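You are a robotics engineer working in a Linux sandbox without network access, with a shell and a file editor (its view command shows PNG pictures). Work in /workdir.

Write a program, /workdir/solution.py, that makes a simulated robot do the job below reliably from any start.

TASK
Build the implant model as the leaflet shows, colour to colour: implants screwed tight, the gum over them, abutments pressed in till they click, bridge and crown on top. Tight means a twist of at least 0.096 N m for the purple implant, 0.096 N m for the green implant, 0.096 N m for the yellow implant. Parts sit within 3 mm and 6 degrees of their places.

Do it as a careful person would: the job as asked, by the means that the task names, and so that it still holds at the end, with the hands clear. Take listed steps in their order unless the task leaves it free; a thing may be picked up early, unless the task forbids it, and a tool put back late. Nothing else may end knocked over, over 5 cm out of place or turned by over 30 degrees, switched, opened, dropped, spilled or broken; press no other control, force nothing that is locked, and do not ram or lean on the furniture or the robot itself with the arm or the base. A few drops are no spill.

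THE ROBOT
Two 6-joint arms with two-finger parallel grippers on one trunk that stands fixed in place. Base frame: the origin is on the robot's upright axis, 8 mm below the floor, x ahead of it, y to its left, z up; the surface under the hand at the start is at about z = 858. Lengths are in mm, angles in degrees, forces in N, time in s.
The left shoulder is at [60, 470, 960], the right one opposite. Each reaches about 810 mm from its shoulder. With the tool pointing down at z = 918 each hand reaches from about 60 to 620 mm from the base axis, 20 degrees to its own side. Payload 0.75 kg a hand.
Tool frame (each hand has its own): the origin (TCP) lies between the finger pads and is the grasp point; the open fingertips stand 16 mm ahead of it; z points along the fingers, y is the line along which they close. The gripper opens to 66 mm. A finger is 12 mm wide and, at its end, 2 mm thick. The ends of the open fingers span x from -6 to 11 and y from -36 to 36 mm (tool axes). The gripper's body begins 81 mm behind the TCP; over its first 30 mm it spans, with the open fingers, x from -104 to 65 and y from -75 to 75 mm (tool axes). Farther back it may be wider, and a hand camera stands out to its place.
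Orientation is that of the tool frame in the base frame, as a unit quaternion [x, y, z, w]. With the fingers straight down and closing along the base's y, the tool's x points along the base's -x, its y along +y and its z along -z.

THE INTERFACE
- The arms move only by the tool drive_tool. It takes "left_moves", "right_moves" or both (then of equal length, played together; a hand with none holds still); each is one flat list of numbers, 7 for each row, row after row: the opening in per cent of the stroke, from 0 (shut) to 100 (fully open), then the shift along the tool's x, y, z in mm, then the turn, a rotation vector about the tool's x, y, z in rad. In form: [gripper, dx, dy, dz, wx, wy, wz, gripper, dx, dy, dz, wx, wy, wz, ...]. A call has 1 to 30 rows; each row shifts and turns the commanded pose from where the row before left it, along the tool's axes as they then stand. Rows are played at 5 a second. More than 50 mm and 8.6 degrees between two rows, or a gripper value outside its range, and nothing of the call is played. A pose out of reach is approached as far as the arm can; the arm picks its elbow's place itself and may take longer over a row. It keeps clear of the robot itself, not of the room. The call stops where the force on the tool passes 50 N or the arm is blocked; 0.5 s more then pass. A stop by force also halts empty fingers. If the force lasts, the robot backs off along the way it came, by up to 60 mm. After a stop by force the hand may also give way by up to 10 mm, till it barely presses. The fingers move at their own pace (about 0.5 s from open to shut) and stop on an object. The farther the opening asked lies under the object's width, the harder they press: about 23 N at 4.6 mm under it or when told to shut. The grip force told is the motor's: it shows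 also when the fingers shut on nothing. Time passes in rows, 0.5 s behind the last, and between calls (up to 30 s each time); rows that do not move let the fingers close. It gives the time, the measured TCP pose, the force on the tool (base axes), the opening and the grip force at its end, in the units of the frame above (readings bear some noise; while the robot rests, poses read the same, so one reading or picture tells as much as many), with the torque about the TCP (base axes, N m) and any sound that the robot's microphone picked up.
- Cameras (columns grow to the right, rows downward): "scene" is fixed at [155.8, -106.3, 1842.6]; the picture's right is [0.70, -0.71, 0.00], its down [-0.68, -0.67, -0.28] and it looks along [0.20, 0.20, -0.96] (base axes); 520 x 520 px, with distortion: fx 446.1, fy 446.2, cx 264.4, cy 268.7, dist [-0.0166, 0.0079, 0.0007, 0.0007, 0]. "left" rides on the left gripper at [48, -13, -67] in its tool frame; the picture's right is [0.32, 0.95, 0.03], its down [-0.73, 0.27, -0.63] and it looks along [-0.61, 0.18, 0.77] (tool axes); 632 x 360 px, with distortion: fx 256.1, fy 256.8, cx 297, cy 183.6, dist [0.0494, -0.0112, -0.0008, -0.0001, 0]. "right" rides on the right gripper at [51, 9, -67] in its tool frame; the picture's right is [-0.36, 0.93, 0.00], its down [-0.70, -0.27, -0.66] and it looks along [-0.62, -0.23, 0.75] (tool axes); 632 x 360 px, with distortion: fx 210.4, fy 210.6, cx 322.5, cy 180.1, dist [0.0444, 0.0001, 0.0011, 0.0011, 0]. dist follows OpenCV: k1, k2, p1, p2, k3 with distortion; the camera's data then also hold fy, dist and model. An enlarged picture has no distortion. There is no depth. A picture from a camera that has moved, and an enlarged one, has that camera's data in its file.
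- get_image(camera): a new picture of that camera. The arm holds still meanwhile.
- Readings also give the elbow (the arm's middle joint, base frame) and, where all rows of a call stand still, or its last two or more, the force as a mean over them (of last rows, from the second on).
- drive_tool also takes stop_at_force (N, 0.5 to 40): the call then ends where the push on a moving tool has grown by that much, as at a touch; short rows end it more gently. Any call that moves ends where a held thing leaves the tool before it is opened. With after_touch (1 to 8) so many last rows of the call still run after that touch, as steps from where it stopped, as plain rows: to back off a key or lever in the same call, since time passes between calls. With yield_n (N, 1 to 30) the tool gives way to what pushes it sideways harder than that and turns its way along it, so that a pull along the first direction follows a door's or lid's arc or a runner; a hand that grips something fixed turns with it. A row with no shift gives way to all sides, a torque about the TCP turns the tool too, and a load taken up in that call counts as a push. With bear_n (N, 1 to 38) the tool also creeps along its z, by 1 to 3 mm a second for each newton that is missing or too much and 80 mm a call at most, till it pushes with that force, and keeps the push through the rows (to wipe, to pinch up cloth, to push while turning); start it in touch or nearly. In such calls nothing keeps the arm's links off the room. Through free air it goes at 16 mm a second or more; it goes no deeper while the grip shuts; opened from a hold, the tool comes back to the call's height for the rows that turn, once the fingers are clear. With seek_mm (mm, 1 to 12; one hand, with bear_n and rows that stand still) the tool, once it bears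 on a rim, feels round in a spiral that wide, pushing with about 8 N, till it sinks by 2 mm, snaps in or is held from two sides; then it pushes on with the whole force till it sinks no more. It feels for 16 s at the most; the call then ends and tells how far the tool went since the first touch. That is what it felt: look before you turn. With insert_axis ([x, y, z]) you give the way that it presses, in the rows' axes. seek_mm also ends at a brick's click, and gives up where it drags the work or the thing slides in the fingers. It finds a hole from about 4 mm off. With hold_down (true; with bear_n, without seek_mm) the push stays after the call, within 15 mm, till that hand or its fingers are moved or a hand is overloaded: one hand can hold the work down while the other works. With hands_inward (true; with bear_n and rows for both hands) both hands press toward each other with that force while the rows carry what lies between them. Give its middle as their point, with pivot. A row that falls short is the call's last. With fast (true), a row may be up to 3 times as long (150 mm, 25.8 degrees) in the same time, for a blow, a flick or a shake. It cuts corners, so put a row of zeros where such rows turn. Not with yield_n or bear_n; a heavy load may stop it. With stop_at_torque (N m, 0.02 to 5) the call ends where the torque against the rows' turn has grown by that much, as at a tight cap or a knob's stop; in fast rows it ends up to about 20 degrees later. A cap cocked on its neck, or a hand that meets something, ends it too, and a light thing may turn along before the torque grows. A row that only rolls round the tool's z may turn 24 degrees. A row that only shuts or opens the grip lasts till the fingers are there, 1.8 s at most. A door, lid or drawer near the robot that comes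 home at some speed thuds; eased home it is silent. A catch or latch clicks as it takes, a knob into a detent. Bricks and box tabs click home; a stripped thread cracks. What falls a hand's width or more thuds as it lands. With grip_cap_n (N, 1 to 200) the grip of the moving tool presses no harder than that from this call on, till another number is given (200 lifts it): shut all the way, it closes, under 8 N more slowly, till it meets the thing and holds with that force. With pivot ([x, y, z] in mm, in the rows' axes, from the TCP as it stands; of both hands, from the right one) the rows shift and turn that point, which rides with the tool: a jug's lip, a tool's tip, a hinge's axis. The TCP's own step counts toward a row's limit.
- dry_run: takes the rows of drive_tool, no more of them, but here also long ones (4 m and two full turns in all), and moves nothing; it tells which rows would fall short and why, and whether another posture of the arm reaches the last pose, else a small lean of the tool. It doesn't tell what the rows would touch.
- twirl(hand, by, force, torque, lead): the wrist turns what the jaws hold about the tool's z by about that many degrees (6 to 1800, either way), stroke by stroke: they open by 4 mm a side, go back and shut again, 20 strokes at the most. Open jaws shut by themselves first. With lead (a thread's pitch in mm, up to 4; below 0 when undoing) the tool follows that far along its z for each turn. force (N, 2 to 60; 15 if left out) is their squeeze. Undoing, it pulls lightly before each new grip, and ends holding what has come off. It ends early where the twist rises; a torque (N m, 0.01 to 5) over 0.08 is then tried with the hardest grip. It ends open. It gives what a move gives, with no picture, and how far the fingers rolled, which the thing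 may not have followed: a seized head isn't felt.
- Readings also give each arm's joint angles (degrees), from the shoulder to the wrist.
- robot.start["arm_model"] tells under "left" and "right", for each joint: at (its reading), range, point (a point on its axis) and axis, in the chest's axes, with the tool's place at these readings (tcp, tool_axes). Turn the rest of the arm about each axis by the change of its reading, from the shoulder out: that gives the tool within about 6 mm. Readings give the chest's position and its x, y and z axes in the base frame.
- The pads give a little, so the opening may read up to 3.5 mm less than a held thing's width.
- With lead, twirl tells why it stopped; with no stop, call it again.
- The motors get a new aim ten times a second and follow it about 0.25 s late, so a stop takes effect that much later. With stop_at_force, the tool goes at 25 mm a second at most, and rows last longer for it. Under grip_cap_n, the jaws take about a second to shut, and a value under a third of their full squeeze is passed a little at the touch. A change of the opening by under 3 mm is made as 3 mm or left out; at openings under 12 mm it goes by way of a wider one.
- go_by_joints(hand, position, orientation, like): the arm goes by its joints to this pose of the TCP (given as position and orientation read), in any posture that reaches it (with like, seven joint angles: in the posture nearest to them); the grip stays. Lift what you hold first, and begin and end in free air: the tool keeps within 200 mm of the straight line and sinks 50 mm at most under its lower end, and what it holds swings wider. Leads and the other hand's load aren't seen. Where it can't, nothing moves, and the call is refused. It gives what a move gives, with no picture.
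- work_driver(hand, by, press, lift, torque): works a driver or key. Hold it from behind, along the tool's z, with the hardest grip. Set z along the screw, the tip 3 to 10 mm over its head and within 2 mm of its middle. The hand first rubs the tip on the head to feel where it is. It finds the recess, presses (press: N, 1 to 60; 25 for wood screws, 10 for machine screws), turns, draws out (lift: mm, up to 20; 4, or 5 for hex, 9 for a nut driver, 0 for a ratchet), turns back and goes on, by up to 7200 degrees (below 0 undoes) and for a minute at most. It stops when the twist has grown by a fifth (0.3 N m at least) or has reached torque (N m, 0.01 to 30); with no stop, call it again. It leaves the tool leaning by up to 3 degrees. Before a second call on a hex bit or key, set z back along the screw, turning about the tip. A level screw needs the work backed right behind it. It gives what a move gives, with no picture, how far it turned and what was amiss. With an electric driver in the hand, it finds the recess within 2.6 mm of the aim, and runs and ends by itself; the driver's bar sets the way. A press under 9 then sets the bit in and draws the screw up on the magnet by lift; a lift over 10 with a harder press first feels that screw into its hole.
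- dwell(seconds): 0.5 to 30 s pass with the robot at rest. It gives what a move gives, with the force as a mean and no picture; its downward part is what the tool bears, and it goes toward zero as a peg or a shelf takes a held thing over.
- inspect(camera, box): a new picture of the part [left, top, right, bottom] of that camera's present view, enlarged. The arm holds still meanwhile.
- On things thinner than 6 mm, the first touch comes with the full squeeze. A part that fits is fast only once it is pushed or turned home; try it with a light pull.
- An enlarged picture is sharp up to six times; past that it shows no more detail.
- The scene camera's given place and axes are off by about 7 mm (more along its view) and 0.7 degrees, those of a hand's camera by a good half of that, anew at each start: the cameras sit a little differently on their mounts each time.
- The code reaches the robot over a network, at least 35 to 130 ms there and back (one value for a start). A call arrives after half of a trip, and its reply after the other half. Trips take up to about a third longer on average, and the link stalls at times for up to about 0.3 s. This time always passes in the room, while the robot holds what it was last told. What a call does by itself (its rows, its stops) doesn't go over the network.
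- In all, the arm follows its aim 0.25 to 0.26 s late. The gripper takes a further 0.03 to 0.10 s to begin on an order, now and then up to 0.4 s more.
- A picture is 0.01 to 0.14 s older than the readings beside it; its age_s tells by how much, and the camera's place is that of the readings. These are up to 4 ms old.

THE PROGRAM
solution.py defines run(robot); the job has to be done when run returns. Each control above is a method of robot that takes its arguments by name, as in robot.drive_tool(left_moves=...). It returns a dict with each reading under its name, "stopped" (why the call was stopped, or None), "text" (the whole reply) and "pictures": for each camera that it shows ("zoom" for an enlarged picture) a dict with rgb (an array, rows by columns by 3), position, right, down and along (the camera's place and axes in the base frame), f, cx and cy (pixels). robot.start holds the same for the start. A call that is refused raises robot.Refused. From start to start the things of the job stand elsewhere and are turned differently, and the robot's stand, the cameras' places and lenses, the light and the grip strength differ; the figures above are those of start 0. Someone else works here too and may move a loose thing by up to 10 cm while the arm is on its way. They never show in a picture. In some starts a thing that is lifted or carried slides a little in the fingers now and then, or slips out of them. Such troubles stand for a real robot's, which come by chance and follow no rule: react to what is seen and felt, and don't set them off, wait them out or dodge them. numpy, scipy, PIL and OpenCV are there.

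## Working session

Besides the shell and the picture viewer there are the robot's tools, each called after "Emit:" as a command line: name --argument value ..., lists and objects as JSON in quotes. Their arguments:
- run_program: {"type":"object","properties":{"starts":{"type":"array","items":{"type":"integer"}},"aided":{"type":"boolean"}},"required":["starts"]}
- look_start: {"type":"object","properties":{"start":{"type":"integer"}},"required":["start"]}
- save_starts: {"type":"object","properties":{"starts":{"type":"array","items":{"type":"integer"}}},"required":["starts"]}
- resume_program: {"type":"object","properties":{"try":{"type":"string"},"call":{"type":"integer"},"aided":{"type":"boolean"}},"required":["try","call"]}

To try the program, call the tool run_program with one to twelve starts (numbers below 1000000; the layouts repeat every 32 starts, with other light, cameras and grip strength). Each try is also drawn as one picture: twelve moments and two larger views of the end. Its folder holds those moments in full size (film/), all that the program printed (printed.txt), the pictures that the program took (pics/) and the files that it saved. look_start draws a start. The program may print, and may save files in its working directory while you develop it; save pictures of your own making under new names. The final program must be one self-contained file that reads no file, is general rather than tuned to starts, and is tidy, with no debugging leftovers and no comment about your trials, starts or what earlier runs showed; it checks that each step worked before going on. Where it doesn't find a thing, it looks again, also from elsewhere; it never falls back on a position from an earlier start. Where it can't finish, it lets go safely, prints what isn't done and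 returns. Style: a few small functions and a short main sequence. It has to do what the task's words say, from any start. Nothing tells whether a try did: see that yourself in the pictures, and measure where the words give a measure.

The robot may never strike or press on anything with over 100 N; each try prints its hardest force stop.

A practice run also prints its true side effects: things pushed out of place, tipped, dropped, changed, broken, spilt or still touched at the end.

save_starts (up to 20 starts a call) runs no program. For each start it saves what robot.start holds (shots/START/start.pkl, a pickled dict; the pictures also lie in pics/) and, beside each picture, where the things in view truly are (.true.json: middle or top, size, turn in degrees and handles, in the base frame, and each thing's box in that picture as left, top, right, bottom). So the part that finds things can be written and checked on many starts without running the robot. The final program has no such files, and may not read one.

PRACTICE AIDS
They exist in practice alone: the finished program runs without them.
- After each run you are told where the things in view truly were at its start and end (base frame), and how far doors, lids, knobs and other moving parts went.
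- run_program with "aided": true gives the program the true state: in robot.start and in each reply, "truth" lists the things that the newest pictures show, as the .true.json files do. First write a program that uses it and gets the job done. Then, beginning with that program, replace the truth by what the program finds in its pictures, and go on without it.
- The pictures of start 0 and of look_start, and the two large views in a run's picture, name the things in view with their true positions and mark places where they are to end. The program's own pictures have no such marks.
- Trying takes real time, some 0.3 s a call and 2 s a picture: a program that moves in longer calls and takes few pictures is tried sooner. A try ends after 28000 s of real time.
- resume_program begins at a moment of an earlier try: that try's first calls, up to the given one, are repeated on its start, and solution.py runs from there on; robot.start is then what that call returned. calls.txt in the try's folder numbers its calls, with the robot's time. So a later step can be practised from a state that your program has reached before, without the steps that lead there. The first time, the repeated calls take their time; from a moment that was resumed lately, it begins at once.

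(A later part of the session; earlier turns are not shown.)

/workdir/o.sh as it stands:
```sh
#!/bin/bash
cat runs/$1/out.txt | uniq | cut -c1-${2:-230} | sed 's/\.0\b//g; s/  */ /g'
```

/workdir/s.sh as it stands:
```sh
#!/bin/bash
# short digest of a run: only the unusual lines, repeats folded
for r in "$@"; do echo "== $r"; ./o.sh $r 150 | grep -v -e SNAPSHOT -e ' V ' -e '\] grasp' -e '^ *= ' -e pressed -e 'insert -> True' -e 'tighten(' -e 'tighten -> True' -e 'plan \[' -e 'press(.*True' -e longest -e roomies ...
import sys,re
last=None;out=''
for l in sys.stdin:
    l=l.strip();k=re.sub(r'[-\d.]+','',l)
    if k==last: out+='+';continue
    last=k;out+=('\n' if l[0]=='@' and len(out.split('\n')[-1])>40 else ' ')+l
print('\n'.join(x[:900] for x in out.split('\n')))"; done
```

Emit:
run_program --starts '[56,58,63,161,83,164,234,176,54,57]' --aided true

```text
start 56: the program ran to its end; ended at 1772 s after 1080 calls; force stops 0; side effects: none; picture: runs/063_start56/film.png
truly, at the start (base frame, mm): gum mask middle [428.0, -315.0, 853.0], turned -12.0 degrees; single crown middle [642.0, 284.0, 862.0], turned -105.0 degrees; dental bridge middle [498.0, 218.0, 862.0], turned 153.0 degrees; purple implant middle [535.0, -46.0, 856.0], turned -32.0 degrees; green implant middle [359.0, 45.0, 856.0], turned 142.0 degrees; yellow implant middle [558.0, 311.0, 856.0], turned -22.0 degrees; green abutment middle [560.0, -203.0, 855.0], turned -136.0 degrees; yellow abutment middle [526.0, -208.0, 855.0], turned -29.0 degrees; purple abutment middle [534.0, -281.0, 855.0], turned -17.0 degrees; abutment stand middle [407.0, -201.0, 869.0], turned -113.0 degrees; jawbone model middle [433.0, -33.0, 874.0], turned -104.0 degrees; end lamp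 lower arm middle [672.0, -210.0, 1123.0], turned to 0.0 degrees (shut -30.0, open 30.0); end lamp swivel middle [637.0, -223.0, 892.0], turned to 0.0 degrees (shut -70.0, open 70.0); implant stand middle [480.0, 128.0, 863.0], turned -103.0 degrees
truly, at the end (base frame, mm): gum mask middle [433.0, -31.0, 909.0], turned -104.0 degrees; single crown middle [449.0, 27.0, 934.0], turned 74.0 degrees; dental bridge middle [427.0, -51.0, 934.0], turned -105.0 degrees; yellow implant middle [448.0, 27.0, 894.0], turned -126.0 degrees; abutment stand middle [407.0, -201.0, 869.0], turned -113.0 degrees; end lamp lower arm middle [672.0, -210.0, 1123.0], turned to 0.0 degrees (shut -30.0, open 30.0)
truly, parts that move: end lamp lower arm turns from -30 (shut) to 30 (open) degrees: 0 at the start, 0 to 0 on the way, 0 at the end; end lamp swivel turns from -70 (shut) to 70 (open) degrees: 0 at the start, 0 to 0 on the way, 0 at the end; syringe screw plunger turns from 0 (shut) to 360 (open) degrees: -0 at the start, -0 to -0 on the way, -0 at the end; teaching lamp lower arm turns from -30 (shut) to 30 (open) degrees: 0 at the start, 0 to 0 on the way, 0 at the end; teaching lamp swivel turns from -70 (shut) to 70 (open) degrees: -0 at the start, -0 to -0 on the way, -0 at the end; syringe screw plunger turns from 0 (shut) to 360 (open) degrees: -0 at the start, -0 to -0 on the way, -0 at the end; syringe screw plunger turns from 0 (shut) to 360 (open) degrees: -0 at the start, -0 to -0 on the way, -0 at the end; syringe screw plunger turns from 0 (shut) to 360 (open) degrees: -0 at the start, -0 to -0 on the way, -0 at the end
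VERDICT OK False

start 58: the program ran to its end; ended at 1271 s after 820 calls; force stops 0; side effects: none; picture: runs/063_start58/film.png
truly, at the start (base frame, mm): gum mask middle [414.0, -196.0, 860.0], turned 2.0 degrees; single crown middle [518.0, 440.0, 869.0], turned -121.0 degrees; dental bridge middle [444.0, 297.0, 869.0], turned -8.0 degrees; purple implant middle [358.0, 423.0, 863.0], turned 107.0 degrees; green implant middle [482.0, 24.0, 863.0], turned -168.0 degrees; yellow implant middle [471.0, 106.0, 863.0], turned -129.0 degrees; green abutment middle [493.0, -132.0, 862.0], turned -151.0 degrees; yellow abutment middle [508.0, -55.0, 862.0], turned -24.0 degrees; purple abutment middle [389.0, -69.0, 867.0], turned 38.0 degrees; jawbone model middle [368.0, 43.0, 880.0], turned -88.0 degrees; implant stand middle [374.0, 221.0, 870.0], turned -109.0 degrees; abutment stand middle [388.0, -122.0, 876.0], turned 175.0 degrees; end lamp lower arm middle [647.0, -61.0, 1130.0], turned to 0.0 degrees (shut -30.0, open 30.0); end lamp swivel middle [617.0, -83.0, 898.0], turned to 0.0 degrees (shut -70.0, open 70.0); implant model leaflet middle [665.0, 162.0, 978.0], turned -93.0 degrees
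truly, at the end (base frame, mm): gum mask middle [362.0, 41.0, 914.0], turned -89.0 degrees; single crown middle [361.0, 101.0, 939.0], turned 90.0 degrees; dental bridge middle [363.0, 21.0, 939.0], turned 91.0 degrees; purple implant middle [363.0, 61.0, 900.0], turned 75.0 degrees; green implant middle [364.0, -19.0, 900.0], turned -171.0 degrees; yellow implant middle [362.0, 101.0, 900.0], turned -174.0 degrees; purple abutment middle [363.0, 61.0, 926.0], turned 78.0 degrees; implant stand middle [374.0, 221.0, 870.0], turned -109.0 degrees; abutment stand middle [384.0, -107.0, 876.0], turned 166.0 degrees; jawbone model middle [363.0, 41.0, 880.0], turned -89.0 degrees
truly, parts that move: end lamp lower arm turns from -30 (shut) to 30 (open) degrees: 0 at the start, 0 to 0 on the way, 0 at the end; end lamp swivel turns from -70 (shut) to 70 (open) degrees: 0 at the start, 0 to 0 on the way, 0 at the end; teaching lamp lower arm turns from -30 (shut) to 30 (open) degrees: 0 at the start, 0 to 0 on the way, 0 at the end; syringe screw plunger turns from 0 (shut) to 360 (open) degrees: 0 at the start, 0 to 0 on the way, 0 at the end; syringe screw plunger turns from 0 (shut) to 360 (open) degrees: 0 at the start, 0 to 0 on the way, 0 at the end; syringe screw plunger turns from 0 (shut) to 360 (open) degrees: 0 at the start, 0 to 0 on the way, 0 at the end; syringe screw plunger turns from 0 (shut) to 360 (open) degrees: 0 at the start, 0 to 0 on the way, 0 at the end; syringe screw plunger turns from 0 (shut) to 360 (open) degrees: 0 at the start, 0 to 0 on the way, 0 at the end
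VERDICT OK False

start 63: the program ran to its end; ended at 1464 s after 933 calls; force stops 0; side effects: none; picture: runs/063_start63/film.png
truly, at the start (base frame, mm): gum mask middle [380.0, -322.0, 855.0], turned -5.0 degrees; single crown middle [294.0, 177.0, 864.0], turned -14.0 degrees; dental bridge middle [410.0, 176.0, 864.0], turned -22.0 degrees; purple implant middle [462.0, 308.0, 858.0], turned 113.0 degrees; green implant middle [456.0, -3.0, 859.0], turned -150.0 degrees; yellow implant middle [277.0, -175.0, 858.0], turned -71.0 degrees; green abutment middle [435.0, -83.0, 857.0], turned -160.0 degrees; yellow abutment middle [431.0, -285.0, 857.0], turned 118.0 degrees; purple abutment middle [458.0, -165.0, 857.0], turned -172.0 degrees; implant stand middle [386.0, 87.0, 872.0], turned -25.0 degrees; jawbone model middle [363.0, -77.0, 876.0], turned -93.0 degrees; abutment stand middle [390.0, -245.0, 858.0], turned -91.0 degrees; end lamp lower arm middle [632.0, -203.0, 1125.0], turned to 0.0 degrees (shut -30.0, open 30.0); implant model leaflet middle [621.0, 59.0, 971.0], turned -97.0 degrees; end lamp swivel middle [601.0, -223.0, 893.0], turned to 0.0 degrees (shut -70.0, open 70.0)
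truly, at the end (base frame, mm): gum mask middle [357.0, -81.0, 912.0], turned -93.0 degrees; single crown middle [360.0, -18.0, 938.0], turned -93.0 degrees; dental bridge middle [356.0, -101.0, 938.0], turned 87.0 degrees; green implant middle [354.0, -144.0, 897.0], turned -63.0 degrees; yellow implant middle [360.0, -18.0, 897.0], turned 77.0 degrees; yellow abutment middle [360.0, -18.0, 925.0], turned 38.0 degrees; abutment stand middle [391.0, -230.0, 858.0], turned -80.0 degrees; implant stand middle [386.0, 87.0, 872.0], turned -25.0 degrees; jawbone model middle [357.0, -81.0, 876.0], turned -93.0 degrees; end lamp lower arm middle [632.0, -203.0, 1125.0], turned to 0.0 degrees (shut -30.0, open 30.0); end lamp swivel middle [601.0, -223.0, 893.0], turned to 0.0 degrees (shut -70.0, open 70.0)
truly, parts that move: end lamp lower arm turns from -30 (shut) to 30 (open) degrees: 0 at the start, 0 to 0 on the way, 0 at the end; end lamp swivel turns from -70 (shut) to 70 (open) degrees: 0 at the start, 0 to 0 on the way, 0 at the end; syringe screw plunger turns from 0 (shut) to 360 (open) degrees: -0 at the start, -0 to -0 on the way, -0 at the end; teaching lamp lower arm turns from -30 (shut) to 30 (open) degrees: 0 at the start, 0 to 0 on the way, 0 at the end; syringe screw plunger turns from 0 (shut) to 360 (open) degrees: -0 at the start, -0 to -0 on the way, -0 at the end; syringe screw plunger turns from 0 (shut) to 360 (open) degrees: -0 at the start, -0 to -0 on the way, -0 at the end; syringe screw plunger turns from 0 (shut) to 360 (open) degrees: 0 at the start, 0 to 0 on the way, 0 at the end; syringe screw plunger turns from 0 (shut) to 360 (open) degrees: -0 at the start, -0 to -0 on the way, -0 at the end
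VERDICT OK False

start 161: the program ran to its end; ended at 1502 s after 921 calls; force stops 0; side effects: none; picture: runs/063_start161/film.png
truly, at the start (base frame, mm): gum mask middle [354.0, -387.0, 865.0], turned -18.0 degrees; single crown middle [406.0, 127.0, 874.0], turned -45.0 degrees; dental bridge middle [409.0, 293.0, 874.0], turned 14.0 degrees; purple implant middle [271.0, 131.0, 868.0], turned -134.0 degrees; green implant middle [328.0, 120.0, 868.0], turned 175.0 degrees; yellow implant middle [466.0, 163.0, 867.0], turned -36.0 degrees; green abutment middle [378.0, -349.0, 867.0], turned 21.0 degrees; yellow abutment middle [447.0, -67.0, 872.0], turned 8.0 degrees; purple abutment middle [297.0, -370.0, 877.0], turned 164.0 degrees; abutment stand middle [382.0, -305.0, 867.0], turned -93.0 degrees; jawbone model middle [353.0, -148.0, 885.0], turned -92.0 degrees; end lamp lower arm middle [626.0, -268.0, 1135.0], turned to 0.0 degrees (shut -30.0, open 30.0); teaching lamp lower arm middle [671.0, 526.0, 1119.0], turned to 0.0 degrees (shut -30.0, open 30.0); teaching lamp swivel middle [618.0, 504.0, 903.0], turned to -0.0 degrees (shut -70.0, open 70.0); end lamp swivel middle [594.0, -289.0, 903.0], turned to 0.0 degrees (shut -70.0, open 70.0); syringe screw plunger middle [739.0, 437.0, 948.0], turned to -0.0 degrees (shut 0.0, open 360.0)
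truly, at the end (base frame, mm): gum mask middle [351.0, -148.0, 920.0], turned -91.0 degrees; single crown middle [353.0, -87.0, 945.0], turned -90.0 degrees; dental bridge middle [351.0, -167.0, 945.0], turned -91.0 degrees; yellow implant middle [353.0, -87.0, 905.0], turned 127.0 degrees; abutment stand middle [382.0, -305.0, 867.0], turned -93.0 degrees; end lamp lower arm middle [626.0, -268.0, 1135.0], turned to 0.0 degrees (shut -30.0, open 30.0); end lamp swivel middle [594.0, -289.0, 903.0], turned to 0.0 degrees (shut -70.0, open 70.0); implant stand middle [372.0, 24.0, 875.0], turned -89.0 degrees; jawbone model middle [352.0, -147.0, 885.0], turned -91.0 degrees
truly, parts that move: end lamp lower arm turns from -30 (shut) to 30 (open) degrees: 0 at the start, 0 to 0 on the way, 0 at the end; teaching lamp lower arm turns from -30 (shut) to 30 (open) degrees: 0 at the start, 0 to 0 on the way, 0 at the end; teaching lamp swivel turns from -70 (shut) to 70 (open) degrees: -0 at the start, -0 to -0 on the way, -0 at the end; end lamp swivel turns from -70 (shut) to 70 (open) degrees: 0 at the start, 0 to 0 on the way, 0 at the end; syringe screw plunger turns from 0 (shut) to 360 (open) degrees: -0 at the start, -0 to -0 on the way, -0 at the end; end lamp upper arm turns from -35 (shut) to 35 (open) degrees: 0 at the start, 0 to 0 on the way, 0 at the end; syringe screw plunger turns from 0 (shut) to 360 (open) degrees: -0 at the start, -0 to -0 on the way, -0 at the end; syringe screw plunger turns from 0 (shut) to 360 (open) degrees: -0 at the start, -0 to -0 on the way, -0 at the end
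VERDICT OK False

start 83: the program ran to its end; ended at 1309 s after 790 calls; force stops 0; side effects: none; picture: runs/063_start83/film.png
truly, at the start (base frame, mm): gum mask middle [438.0, -301.0, 855.0], turned 18.0 degrees; single crown middle [433.0, 378.0, 864.0], turned -140.0 degrees; dental bridge middle [440.0, 245.0, 864.0], turned -141.0 degrees; purple implant middle [308.0, 294.0, 858.0], turned -87.0 degrees; green implant middle [529.0, 52.0, 858.0], turned 58.0 degrees; yellow implant middle [352.0, 371.0, 858.0], turned -133.0 degrees; green abutment middle [420.0, -309.0, 868.0], turned 18.0 degrees; yellow abutment middle [625.0, -114.0, 857.0], turned 88.0 degrees; purple abutment middle [577.0, -267.0, 857.0], turned -68.0 degrees; jawbone model middle [420.0, -27.0, 875.0], turned -85.0 degrees; implant stand middle [414.0, 145.0, 865.0], turned -101.0 degrees; abutment stand middle [460.0, -185.0, 857.0], turned -81.0 degrees; end lamp lower arm middle [706.0, -98.0, 1125.0], turned to 0.0 degrees (shut -30.0, open 30.0); implant model leaflet middle [653.0, 193.0, 971.0], turned -82.0 degrees; end lamp swivel middle [678.0, -124.0, 894.0], turned to 0.0 degrees (shut -70.0, open 70.0)
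truly, at the end (base frame, mm): gum mask middle [419.0, -27.0, 909.0], turned -84.0 degrees; single crown middle [413.0, 33.0, 934.0], turned -84.0 degrees; dental bridge middle [421.0, -47.0, 934.0], turned 96.0 degrees; purple implant middle [417.0, -7.0, 895.0], turned -138.0 degrees; green implant middle [425.0, -86.0, 895.0], turned -66.0 degrees; yellow implant middle [413.0, 33.0, 895.0], turned -19.0 degrees; yellow abutment middle [414.0, 33.0, 921.0], turned 20.0 degrees; jawbone model middle [419.0, -27.0, 875.0], turned -84.0 degrees; abutment stand middle [460.0, -185.0, 857.0], turned -81.0 degrees
truly, parts that move: end lamp lower arm turns from -30 (shut) to 30 (open) degrees: 0 at the start, 0 to 0 on the way, 0 at the end; end lamp swivel turns from -70 (shut) to 70 (open) degrees: 0 at the start, 0 to 0 on the way, 0 at the end; teaching lamp lower arm turns from -30 (shut) to 30 (open) degrees: 0 at the start, 0 to 0 on the way, 0 at the end; syringe screw plunger turns from 0 (shut) to 360 (open) degrees: 0 at the start, 0 to 0 on the way, 0 at the end; teaching lamp swivel turns from -70 (shut) to 70 (open) degrees: -0 at the start, -0 to -0 on the way, -0 at the end; syringe screw plunger turns from 0 (shut) to 360 (open) degrees: 0 at the start, 0 to 0 on the way, 0 at the end; syringe screw plunger turns from 0 (shut) to 360 (open) degrees: 0 at the start, 0 to 0 on the way, 0 at the end; syringe screw plunger turns from 0 (shut) to 360 (open) degrees: 0 at the start, 0 to 0 on the way, 0 at the end
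VERDICT OK False

start 164: the program ran to its end; ended at 1392 s after 910 calls; force stops 0; side effects: none; picture: runs/063_start164/film.png
truly, at the start (base frame, mm): gum mask middle [405.0, -242.0, 859.0], turned -21.0 degrees; single crown middle [471.0, 443.0, 868.0], turned -104.0 degrees; dental bridge middle [350.0, 362.0, 868.0], turned 80.0 degrees; purple implant middle [525.0, 185.0, 862.0], turned -74.0 degrees; green implant middle [502.0, 269.0, 862.0], turned 34.0 degrees; yellow implant middle [497.0, 43.0, 861.0], turned -77.0 degrees; green abutment middle [544.0, -67.0, 861.0], turned -133.0 degrees; yellow abutment middle [479.0, -202.0, 866.0], turned -1.0 degrees; purple abutment middle [508.0, -132.0, 861.0], turned -111.0 degrees; abutment stand middle [407.0, -128.0, 861.0], turned -93.0 degrees; implant stand middle [425.0, 197.0, 869.0], turned -89.0 degrees; jawbone model middle [401.0, 33.0, 880.0], turned -92.0 degrees; implant model leaflet middle [657.0, 168.0, 978.0], turned -96.0 degrees; end lamp lower arm middle [670.0, -91.0, 1129.0], turned to 0.0 degrees (shut -30.0, open 30.0); end lamp swivel middle [638.0, -110.0, 897.0], turned to 0.0 degrees (shut -70.0, open 70.0)
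truly, at the end (base frame, mm): gum mask middle [399.0, 36.0, 915.0], turned -94.0 degrees; single crown middle [403.0, 98.0, 941.0], turned -95.0 degrees; dental bridge middle [398.0, 15.0, 941.0], turned -94.0 degrees; purple implant middle [401.0, 56.0, 900.0], turned 28.0 degrees; green implant middle [395.0, -26.0, 900.0], turned 17.0 degrees; yellow implant middle [404.0, 98.0, 900.0], turned 56.0 degrees; yellow abutment middle [404.0, 98.0, 927.0], turned 112.0 degrees; purple abutment middle [401.0, 56.0, 927.0], turned 168.0 degrees; implant stand middle [403.0, 211.0, 869.0], turned -89.0 degrees; abutment stand middle [407.0, -128.0, 861.0], turned -93.0 degrees; jawbone model middle [399.0, 36.0, 880.0], turned -94.0 degrees
truly, parts that move: end lamp lower arm turns from -30 (shut) to 30 (open) degrees: 0 at the start, 0 to 0 on the way, 0 at the end; end lamp swivel turns from -70 (shut) to 70 (open) degrees: 0 at the start, 0 to 0 on the way, 0 at the end; syringe screw plunger turns from 0 (shut) to 360 (open) degrees: 0 at the start, 0 to 0 on the way, 0 at the end; syringe screw plunger turns from 0 (shut) to 360 (open) degrees: 0 at the start, 0 to 0 on the way, 0 at the end; syringe screw plunger turns from 0 (shut) to 360 (open) degrees: 0 at the start, 0 to 0 on the way, 0 at the end; teaching lamp swivel turns from -70 (shut) to 70 (open) degrees: -0 at the start, -0 to -0 on the way, -0 at the end
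VERDICT OK False

start 234: the program ran to its end; ended at 1296 s after 793 calls; force stops 0; side effects: none; picture: runs/063_start234/film.png
truly, at the start (base frame, mm): gum mask middle [390.0, -242.0, 864.0], turned -13.0 degrees; single crown middle [433.0, 348.0, 872.0], turned 22.0 degrees; dental bridge middle [341.0, 282.0, 872.0], turned 178.0 degrees; purple implant middle [465.0, 293.0, 867.0], turned 65.0 degrees; green implant middle [453.0, 82.0, 867.0], turned -147.0 degrees; yellow implant middle [334.0, 343.0, 866.0], turned 16.0 degrees; green abutment middle [522.0, -134.0, 865.0], turned 2.0 degrees; yellow abutment middle [474.0, -222.0, 871.0], turned -98.0 degrees; purple abutment middle [419.0, -194.0, 871.0], turned 172.0 degrees; jawbone model middle [360.0, 35.0, 884.0], turned -93.0 degrees; implant stand middle [388.0, 204.0, 874.0], turned -85.0 degrees; abutment stand middle [443.0, -155.0, 866.0], turned -110.0 degrees; end lamp lower arm middle [634.0, -84.0, 1134.0], turned to 0.0 degrees (shut -30.0, open 30.0); end lamp swivel middle [603.0, -105.0, 902.0], turned to 0.0 degrees (shut -70.0, open 70.0); implant model leaflet middle [612.0, 223.0, 986.0], turned -90.0 degrees
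truly, at the end (base frame, mm): gum mask middle [358.0, 35.0, 918.0], turned -93.0 degrees; single crown middle [361.0, 96.0, 944.0], turned -94.0 degrees; dental bridge middle [357.0, 15.0, 944.0], turned -93.0 degrees; green implant middle [355.0, -25.0, 904.0], turned -57.0 degrees; yellow implant middle [362.0, 96.0, 904.0], turned 39.0 degrees; purple abutment middle [359.0, 55.0, 931.0], turned -89.0 degrees; jawbone model middle [358.0, 35.0, 884.0], turned -93.0 degrees; implant stand middle [388.0, 204.0, 874.0], turned -85.0 degrees; abutment stand middle [443.0, -155.0, 866.0], turned -110.0 degrees
truly, parts that move: end lamp lower arm turns from -30 (shut) to 30 (open) degrees: 0 at the start, 0 to 0 on the way, 0 at the end; end lamp swivel turns from -70 (shut) to 70 (open) degrees: 0 at the start, 0 to 0 on the way, 0 at the end; teaching lamp lower arm turns from -30 (shut) to 30 (open) degrees: 0 at the start, 0 to 0 on the way, 0 at the end; syringe screw plunger turns from 0 (shut) to 360 (open) degrees: 0 at the start, 0 to 0 on the way, 0 at the end; syringe screw plunger turns from 0 (shut) to 360 (open) degrees: -0 at the start, -0 to -0 on the way, -0 at the end; syringe screw plunger turns from 0 (shut) to 360 (open) degrees: -0 at the start, -0 to -0 on the way, -0 at the end; syringe screw plunger turns from 0 (shut) to 360 (open) degrees: -0 at the start, -0 to -0 on the way, -0 at the end; syringe screw plunger turns from 0 (shut) to 360 (open) degrees: 0 at the start, 0 to 0 on the way, 0 at the end
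VERDICT OK False

start 176: the program ran to its end; ended at 1326 s after 808 calls; force stops 0; side effects: none; picture: runs/063_start176/film.png
truly, at the start (base frame, mm): gum mask middle [459.0, -318.0, 853.0], turned -16.0 degrees; single crown middle [465.0, 366.0, 861.0], turned -122.0 degrees; dental bridge middle [347.0, 178.0, 861.0], turned -10.0 degrees; purple implant middle [415.0, 107.0, 872.0], turned 17.0 degrees; green implant middle [487.0, 231.0, 856.0], turned 165.0 degrees; yellow implant middle [391.0, 274.0, 855.0], turned -42.0 degrees; green abutment middle [449.0, -170.0, 855.0], turned 94.0 degrees; yellow abutment middle [514.0, -251.0, 855.0], turned 87.0 degrees; purple abutment middle [446.0, -148.0, 855.0], turned 150.0 degrees; implant stand middle [416.0, 107.0, 863.0], turned -90.0 degrees; jawbone model middle [369.0, -63.0, 873.0], turned -97.0 degrees; abutment stand middle [369.0, -227.0, 855.0], turned -93.0 degrees; implant model leaflet middle [622.0, 32.0, 969.0], turned -93.0 degrees; end lamp lower arm middle [632.0, -186.0, 1123.0], turned to 0.0 degrees (shut -30.0, open 30.0); end lamp swivel middle [600.0, -206.0, 891.0], turned to 0.0 degrees (shut -70.0, open 70.0)
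truly, at the end (base frame, mm): gum mask middle [362.0, -66.0, 907.0], turned -99.0 degrees; single crown middle [372.0, -6.0, 932.0], turned -98.0 degrees; dental bridge middle [359.0, -85.0, 932.0], turned -99.0 degrees; purple implant middle [365.0, -45.0, 892.0], turned 90.0 degrees; green implant middle [352.0, -124.0, 892.0], turned -130.0 degrees; yellow implant middle [372.0, -6.0, 892.0], turned 141.0 degrees; yellow abutment middle [372.0, -6.0, 919.0], turned -31.0 degrees; jawbone model middle [362.0, -65.0, 873.0], turned -99.0 degrees; abutment stand middle [369.0, -227.0, 855.0], turned -93.0 degrees; implant stand middle [415.0, 106.0, 863.0], turned -90.0 degrees
truly, parts that move: end lamp lower arm turns from -30 (shut) to 30 (open) degrees: 0 at the start, 0 to 0 on the way, 0 at the end; end lamp swivel turns from -70 (shut) to 70 (open) degrees: 0 at the start, 0 to 0 on the way, 0 at the end; syringe screw plunger turns from 0 (shut) to 360 (open) degrees: -0 at the start, -0 to -0 on the way, -0 at the end; syringe screw plunger turns from 0 (shut) to 360 (open) degrees: 0 at the start, 0 to 0 on the way, 0 at the end; teaching lamp lower arm turns from -30 (shut) to 30 (open) degrees: 0 at the start, 0 to 0 on the way, 0 at the end; end lamp upper arm turns from -35 (shut) to 35 (open) degrees: 0 at the start, 0 to 0 on the way, 0 at the end; teaching lamp swivel turns from -70 (shut) to 70 (open) degrees: -0 at the start, -0 to -0 on the way, -0 at the end; syringe screw plunger turns from 0 (shut) to 360 (open) degrees: -0 at the start, -0 to -0 on the way, -0 at the end
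VERDICT OK False

start 54: the program ran to its end; ended at 1399 s after 884 calls; force stops 0; side effects: none; picture: runs/063_start54/film.png
truly, at the start (base frame, mm): gum mask middle [415.0, -311.0, 864.0], turned 7.0 degrees; single crown middle [262.0, 274.0, 873.0], turned -17.0 degrees; dental bridge middle [318.0, 188.0, 873.0], turned 12.0 degrees; purple implant middle [412.0, 266.0, 867.0], turned -157.0 degrees; green implant middle [279.0, 331.0, 867.0], turned -46.0 degrees; yellow implant middle [475.0, 115.0, 867.0], turned 28.0 degrees; green abutment middle [510.0, -275.0, 866.0], turned -80.0 degrees; yellow abutment middle [302.0, -8.0, 866.0], turned -34.0 degrees; purple abutment middle [501.0, -170.0, 872.0], turned 161.0 degrees; implant stand middle [368.0, 107.0, 874.0], turned -88.0 degrees; abutment stand middle [421.0, -204.0, 880.0], turned -42.0 degrees; jawbone model middle [366.0, -53.0, 884.0], turned -96.0 degrees; end lamp lower arm middle [637.0, -160.0, 1135.0], turned to 0.0 degrees (shut -30.0, open 30.0); end lamp swivel middle [607.0, -183.0, 903.0], turned to 0.0 degrees (shut -70.0, open 70.0); implant model leaflet middle [626.0, 114.0, 982.0], turned -99.0 degrees
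truly, at the end (base frame, mm): gum mask middle [364.0, -53.0, 917.0], turned -96.0 degrees; single crown middle [370.0, 6.0, 941.0], turned -96.0 degrees; dental bridge middle [362.0, -71.0, 941.0], turned -96.0 degrees; green implant middle [358.0, -111.0, 903.0], turned 118.0 degrees; yellow implant middle [370.0, 6.0, 903.0], turned 134.0 degrees; yellow abutment middle [370.0, 6.0, 929.0], turned 68.0 degrees; purple abutment middle [366.0, -33.0, 929.0], turned -136.0 degrees; implant stand middle [368.0, 107.0, 874.0], turned -88.0 degrees; abutment stand middle [386.0, -207.0, 880.0], turned -70.0 degrees; jawbone model middle [364.0, -52.0, 884.0], turned -96.0 degrees
truly, parts that move: end lamp lower arm turns from -30 (shut) to 30 (open) degrees: 0 at the start, 0 to 0 on the way, 0 at the end; end lamp swivel turns from -70 (shut) to 70 (open) degrees: 0 at the start, 0 to 0 on the way, 0 at the end; teaching lamp lower arm turns from -30 (shut) to 30 (open) degrees: 0 at the start, 0 to 0 on the way, 0 at the end; syringe screw plunger turns from 0 (shut) to 360 (open) degrees: -0 at the start, -0 to -0 on the way, -0 at the end; teaching lamp swivel turns from -70 (shut) to 70 (open) degrees: -0 at the start, -0 to -0 on the way, -0 at the end; syringe screw plunger turns from 0 (shut) to 360 (open) degrees: 0 at the start, 0 to 0 on the way, 0 at the end; syringe screw plunger turns from 0 (shut) to 360 (open) degrees: -0 at the start, -0 to -0 on the way, -0 at the end; syringe screw plunger turns from 0 (shut) to 360 (open) degrees: 0 at the start, 0 to 0 on the way, 0 at the end
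VERDICT OK False

start 57: the program ran to its end; ended at 1731 s after 1065 calls; force stops 0; side effects: none; picture: runs/063_start57/film.png
truly, at the start (base frame, mm): gum mask middle [610.0, -341.0, 858.0], turned 176.0 degrees; single crown middle [393.0, 142.0, 866.0], turned 43.0 degrees; dental bridge middle [552.0, 197.0, 866.0], turned 107.0 degrees; purple implant middle [447.0, 189.0, 861.0], turned 166.0 degrees; green implant middle [390.0, 283.0, 861.0], turned -89.0 degrees; yellow implant middle [588.0, 67.0, 860.0], turned 176.0 degrees; green abutment middle [578.0, -14.0, 860.0], turned -123.0 degrees; yellow abutment middle [473.0, -316.0, 860.0], turned -137.0 degrees; purple abutment middle [421.0, -359.0, 865.0], turned 179.0 degrees; jawbone model middle [498.0, -93.0, 877.0], turned -81.0 degrees; abutment stand middle [539.0, -256.0, 860.0], turned -85.0 degrees; teaching lamp swivel middle [664.0, 588.0, 896.0], turned to -0.0 degrees (shut -70.0, open 70.0); teaching lamp lower arm middle [714.0, 616.0, 1113.0], turned to 0.0 degrees (shut -30.0, open 30.0); implant stand middle [492.0, 70.0, 873.0], turned 17.0 degrees; end lamp lower arm middle [782.0, -175.0, 1128.0], turned to 0.0 degrees (shut -30.0, open 30.0); end lamp swivel middle [754.0, -200.0, 896.0], turned to 0.0 degrees (shut -70.0, open 70.0)
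truly, at the end (base frame, mm): gum mask middle [484.0, -97.0, 911.0], turned -75.0 degrees; single crown middle [468.0, -41.0, 935.0], turned 103.0 degrees; dental bridge middle [488.0, -116.0, 935.0], turned 105.0 degrees
truly, parts that move: teaching lamp swivel turns from -70 (shut) to 70 (open) degrees: -0 at the start, -0 to -0 on the way, -0 at the end; teaching lamp lower arm turns from -30 (shut) to 30 (open) degrees: 0 at the start, 0 to 0 on the way, 0 at the end; end lamp lower arm turns from -30 (shut) to 30 (open) degrees: 0 at the start, 0 to 0 on the way, 0 at the end; end lamp swivel turns from -70 (shut) to 70 (open) degrees: 0 at the start, 0 to 0 on the way, 0 at the end; syringe screw plunger turns from 0 (shut) to 360 (open) degrees: 0 at the start, 0 to 0 on the way, 0 at the end; syringe screw plunger turns from 0 (shut) to 360 (open) degrees: 0 at the start, 0 to 0 on the way, 0 at the end; syringe screw plunger turns from 0 (shut) to 360 (open) degrees: 0 at the start, 0 to 0 on the way, 0 at the end; syringe screw plunger turns from 0 (shut) to 360 (open) degrees: 0 at the start, 0 to 0 on the way, 0 at the end
VERDICT OK False
```

```bash
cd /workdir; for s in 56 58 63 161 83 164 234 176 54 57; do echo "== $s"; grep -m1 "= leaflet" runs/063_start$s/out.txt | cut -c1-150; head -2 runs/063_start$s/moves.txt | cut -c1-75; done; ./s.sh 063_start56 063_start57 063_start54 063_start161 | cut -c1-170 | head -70
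```

```text
== 56
  = leaflet [721.1  42.2 848.1] t0.6/-66 h-103.1 | err [ 4.6 -1.  -0.6] true [712.0, 46.0, 969.0] 0 -103.0
1 prepare run l [87.0, 173.2, 1075.1] [ 84.9 -11.3  99.6  -0.1  92.1   0.2]
2 prepare run r [353.7, -520.0, 1075.0] [ -9.6 -11.3  99.6  -0.1  92.2   0.
== 58
  = leaflet [665.6 160.3 851.7] t0.3/-167 h-93.6 | err [ 3.6 -2.5 -1.7] true [665.0, 162.0, 978.0] 0 -93.0
1 prepare run l [86.9, 173.6, 1075.5] [ 84.8 -11.4  99.7   0.   92.1   0.4]
2 prepare run r [86.6, -173.3, 1075.1] [ 84.8 -11.3  99.6   0.1  92.1   0.5
== 63
  = leaflet [618.1  66.6 847.1] t1.2/80 h-97.1 | err [-2.1  6.8 -1.1] true [621.0, 59.0, 971.0] 0 -97.0
1 prepare run l [87.5, 173.4, 1074.8] [ 84.7 -11.1  99.4   0.   92.4   0.2]
2 prepare run r [353.6, -520.5, 1075.3] [ -9.7 -11.3  99.6   0.   92.2   0.
== 161
  = leaflet [612.2 -13.  857.1] t0.8/-72 h-94.8 | err [ 6.8 -0.5 -0.8] true [613.0, -13.0, 986.0] 0 -95.0
1 prepare run l [86.5, 172.8, 1075.2] [ 84.9 -11.2  99.5   0.   92.2   0.1]
2 prepare run r [354.2, -519.8, 1074.6] [ -9.5 -11.1  99.5  -0.2  92.3   0.
== 83
  = leaflet [654.7 194.3 850.3] t0.9/-14 h-81.3 | err [ 2.5  0.2 -0.7] true [653.0, 193.0, 971.0] 0 -82.0
1 prepare run l [-16.3, 181.7, 1074.5] [104.8 -11.1  99.5   0.   92.3   0.5
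2 prepare run r [87.4, -173.3, 1074.5] [ 84.8 -11.3  99.6   0.   92.1   0.3
== 164
  = leaflet [661.  170.1 854.6] t0.9/-62 h-95.7 | err [1.5 0.5 0.1] true [657.0, 168.0, 978.0] 0 -96.0
1 prepare run l [87.4, 173.0, 1075.0] [ 84.7 -11.   99.4   0.1  92.5   0.2]
2 prepare run r [87.2, -172.5, 1073.9] [ 84.7 -11.1  99.6   0.1  92.1   0.3
== 234
  = leaflet [609.6 210.2 858.5] t0.3/-104 h-90.3 | err [ -1.4 -14.9  -7.6] true [612.0, 223.0, 986.0] 0 -90.0
1 prepare run l [87.7, 172.8, 1074.7] [ 84.6 -11.1  99.5   0.1  92.3   0. ]
2 prepare run r [87.3, -173.2, 1074.6] [ 84.8 -11.2  99.6   0.   92.1   0.1
== 176
  = leaflet [618.   22.7 847.6] t0.2/152 h-95.0 | err [ 0.9 -8.1  5.3] true [622.0, 32.0, 969.0] 0 -93.0
1 prepare run l [86.9, 173.4, 1074.9] [ 84.8 -11.3  99.6   0.   92.2   0.3]
2 prepare run r [86.5, -173.5, 1075.2] [ 84.9 -11.2  99.5   0.   92.4   0.2
== 54
  = leaflet [626.6 112.6 857.1] t0.2/-143 h-98.8 | err [ 3.1 -2.5 -0.7] true [626.0, 114.0, 982.0] 0 -99.0
1 prepare run l [87.6, 172.8, 1075.7] [ 84.6 -11.2  99.4   0.1  92.2   0.1]
2 prepare run r [87.0, -172.3, 1074.5] [ 84.8 -10.9  99.3   0.   92.5   0.3
== 57
  = leaflet [750.3  48.7 850.2] t0.9/-151 h-85.3 | err [ 2.6 -2.7 -0.6] true [741.0, 54.0, 978.0] 0 -85.0
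1 prepare run l [87.4, 173.2, 1074.0] [ 84.6 -11.2  99.7   0.1  92.1  -0.4]
2 prepare run r [86.9, -173.3, 1074.4] [ 84.8 -11.2  99.7   0.   92.1   0.2
== 063_start56
 @85yi sits [ -0.5 -0.5 -19.2] t0.2/3 h97.5
@265pi [292] low score sits 0.62 sits [ -0.2 2.7 -18.9] t3/-71 h2.1
@526gi sits [ 0.9 -0.2 -19. ] t0.2/-134 h100.2
@711gum sits [-0.7 0.5 0. ] t0.4/-3 h-0.1
@743ya @781pa @837ga [854] descend(right)! [856] take_up(greena)! [888] press(right greena 6 45)!++
@931bridge [981] examined sits [ 1.1 -0.8 16.9] t0.4/9 h179.7
@1005crown [1051] examined sits [-1.2 -0.6 16. ] t0.6/-7 h-180 VERDICT OK False real 1890.0915219783783
== 063_start57
 @90yi [93] plan_aside(tall))+ [161] low score sits 0.65 sits [ -2.3 2.5 -18.2] t0.5/62 h2.1
@394pi sits [ -1.1 0.1 -17.2] t0.5/41 h33.5
@605gi sits [ -0.8 -0.2 -16. ] t0.8/-24 h29.8
@782gum sits [1.3 0.1 0.6] t0.7/133 h-0.2
@806ya [834] press(right yellowa 6 45)! @843pa [898] press(right purplea 6 45)!+++
@950ga @1003bridge sits [-1.1 -1.1 14.7] t0.2/-47 h-179.8
@1034crown sits [-0.4 -1.2 16.2] t0.9/-19 h-0.9 VERDICT OK False real 1832.288506269455
== 063_start54
 @92yi [111] take_up(yellowi)! sits [ -0.7 1.9 -16.7] t1.1/-7 h84.7
@309pi sits [ -0.7 0.1 -16.7] t1.2/40 h44
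@479gi sits [ -0.4 0.8 -16.9] t0.5/-79 h83.9
@651gum sits [ 0.6 -0.6 -0.2] t0/-62 h-0 @679ya
@717pa [722] plan_aside(low))+ @790ga @823bridge sits [-0.8 -0.7 15.5] t1/89 h0
@854crown sits [-0.2 -0.1 15.4] t1.8/12 h179.7 VERDICT OK False real 1614.423936843872
== 063_start161
 [76] search(gum scene ())! @85yi [89] search(gum scene ())! [92] sweep(gum) -> True sits [ -0.4 -0.2 -17.6] t1.3/21 h23.8 [278] search(gum scene ())!
@279pi [283] search(gum scene ())! sits [ -0.4 -0.3 -16.7] t0.5/36 h45.5 [457] search(gum scene ())!
@457gi [461] search(gum scene ())! [471] take_up(greeni)! [477] search(gum scene ())! sits [ -0.4 0.2 -17.7] t0.3/-56 h50.8 [638] search(gum scene ())!
@638gum [642] search(gum scene ())! [645] sweep(gum) -> True [654] hold 0.98 [ 1. -0. 5. -0. 16. 0.] [665] search(gum scene ())! [668] sweep(gum) -> True sits [ 0.7 -1. 0
@688ya @744pa @784ga @816bridge [829] hold 0.64 [ 19. -1. -15. 2. 58. 3.] [831] travel(left [ -79.3 29.8 97.6 56.3 79.5 -130.2])! [860] examined sits [-0.1 0.5 15.4] t1.4
@884crown sits [-1.7 0.8 15.6] t1.3/59 h-0.5 VERDICT OK False real 1797.5151143074036
```

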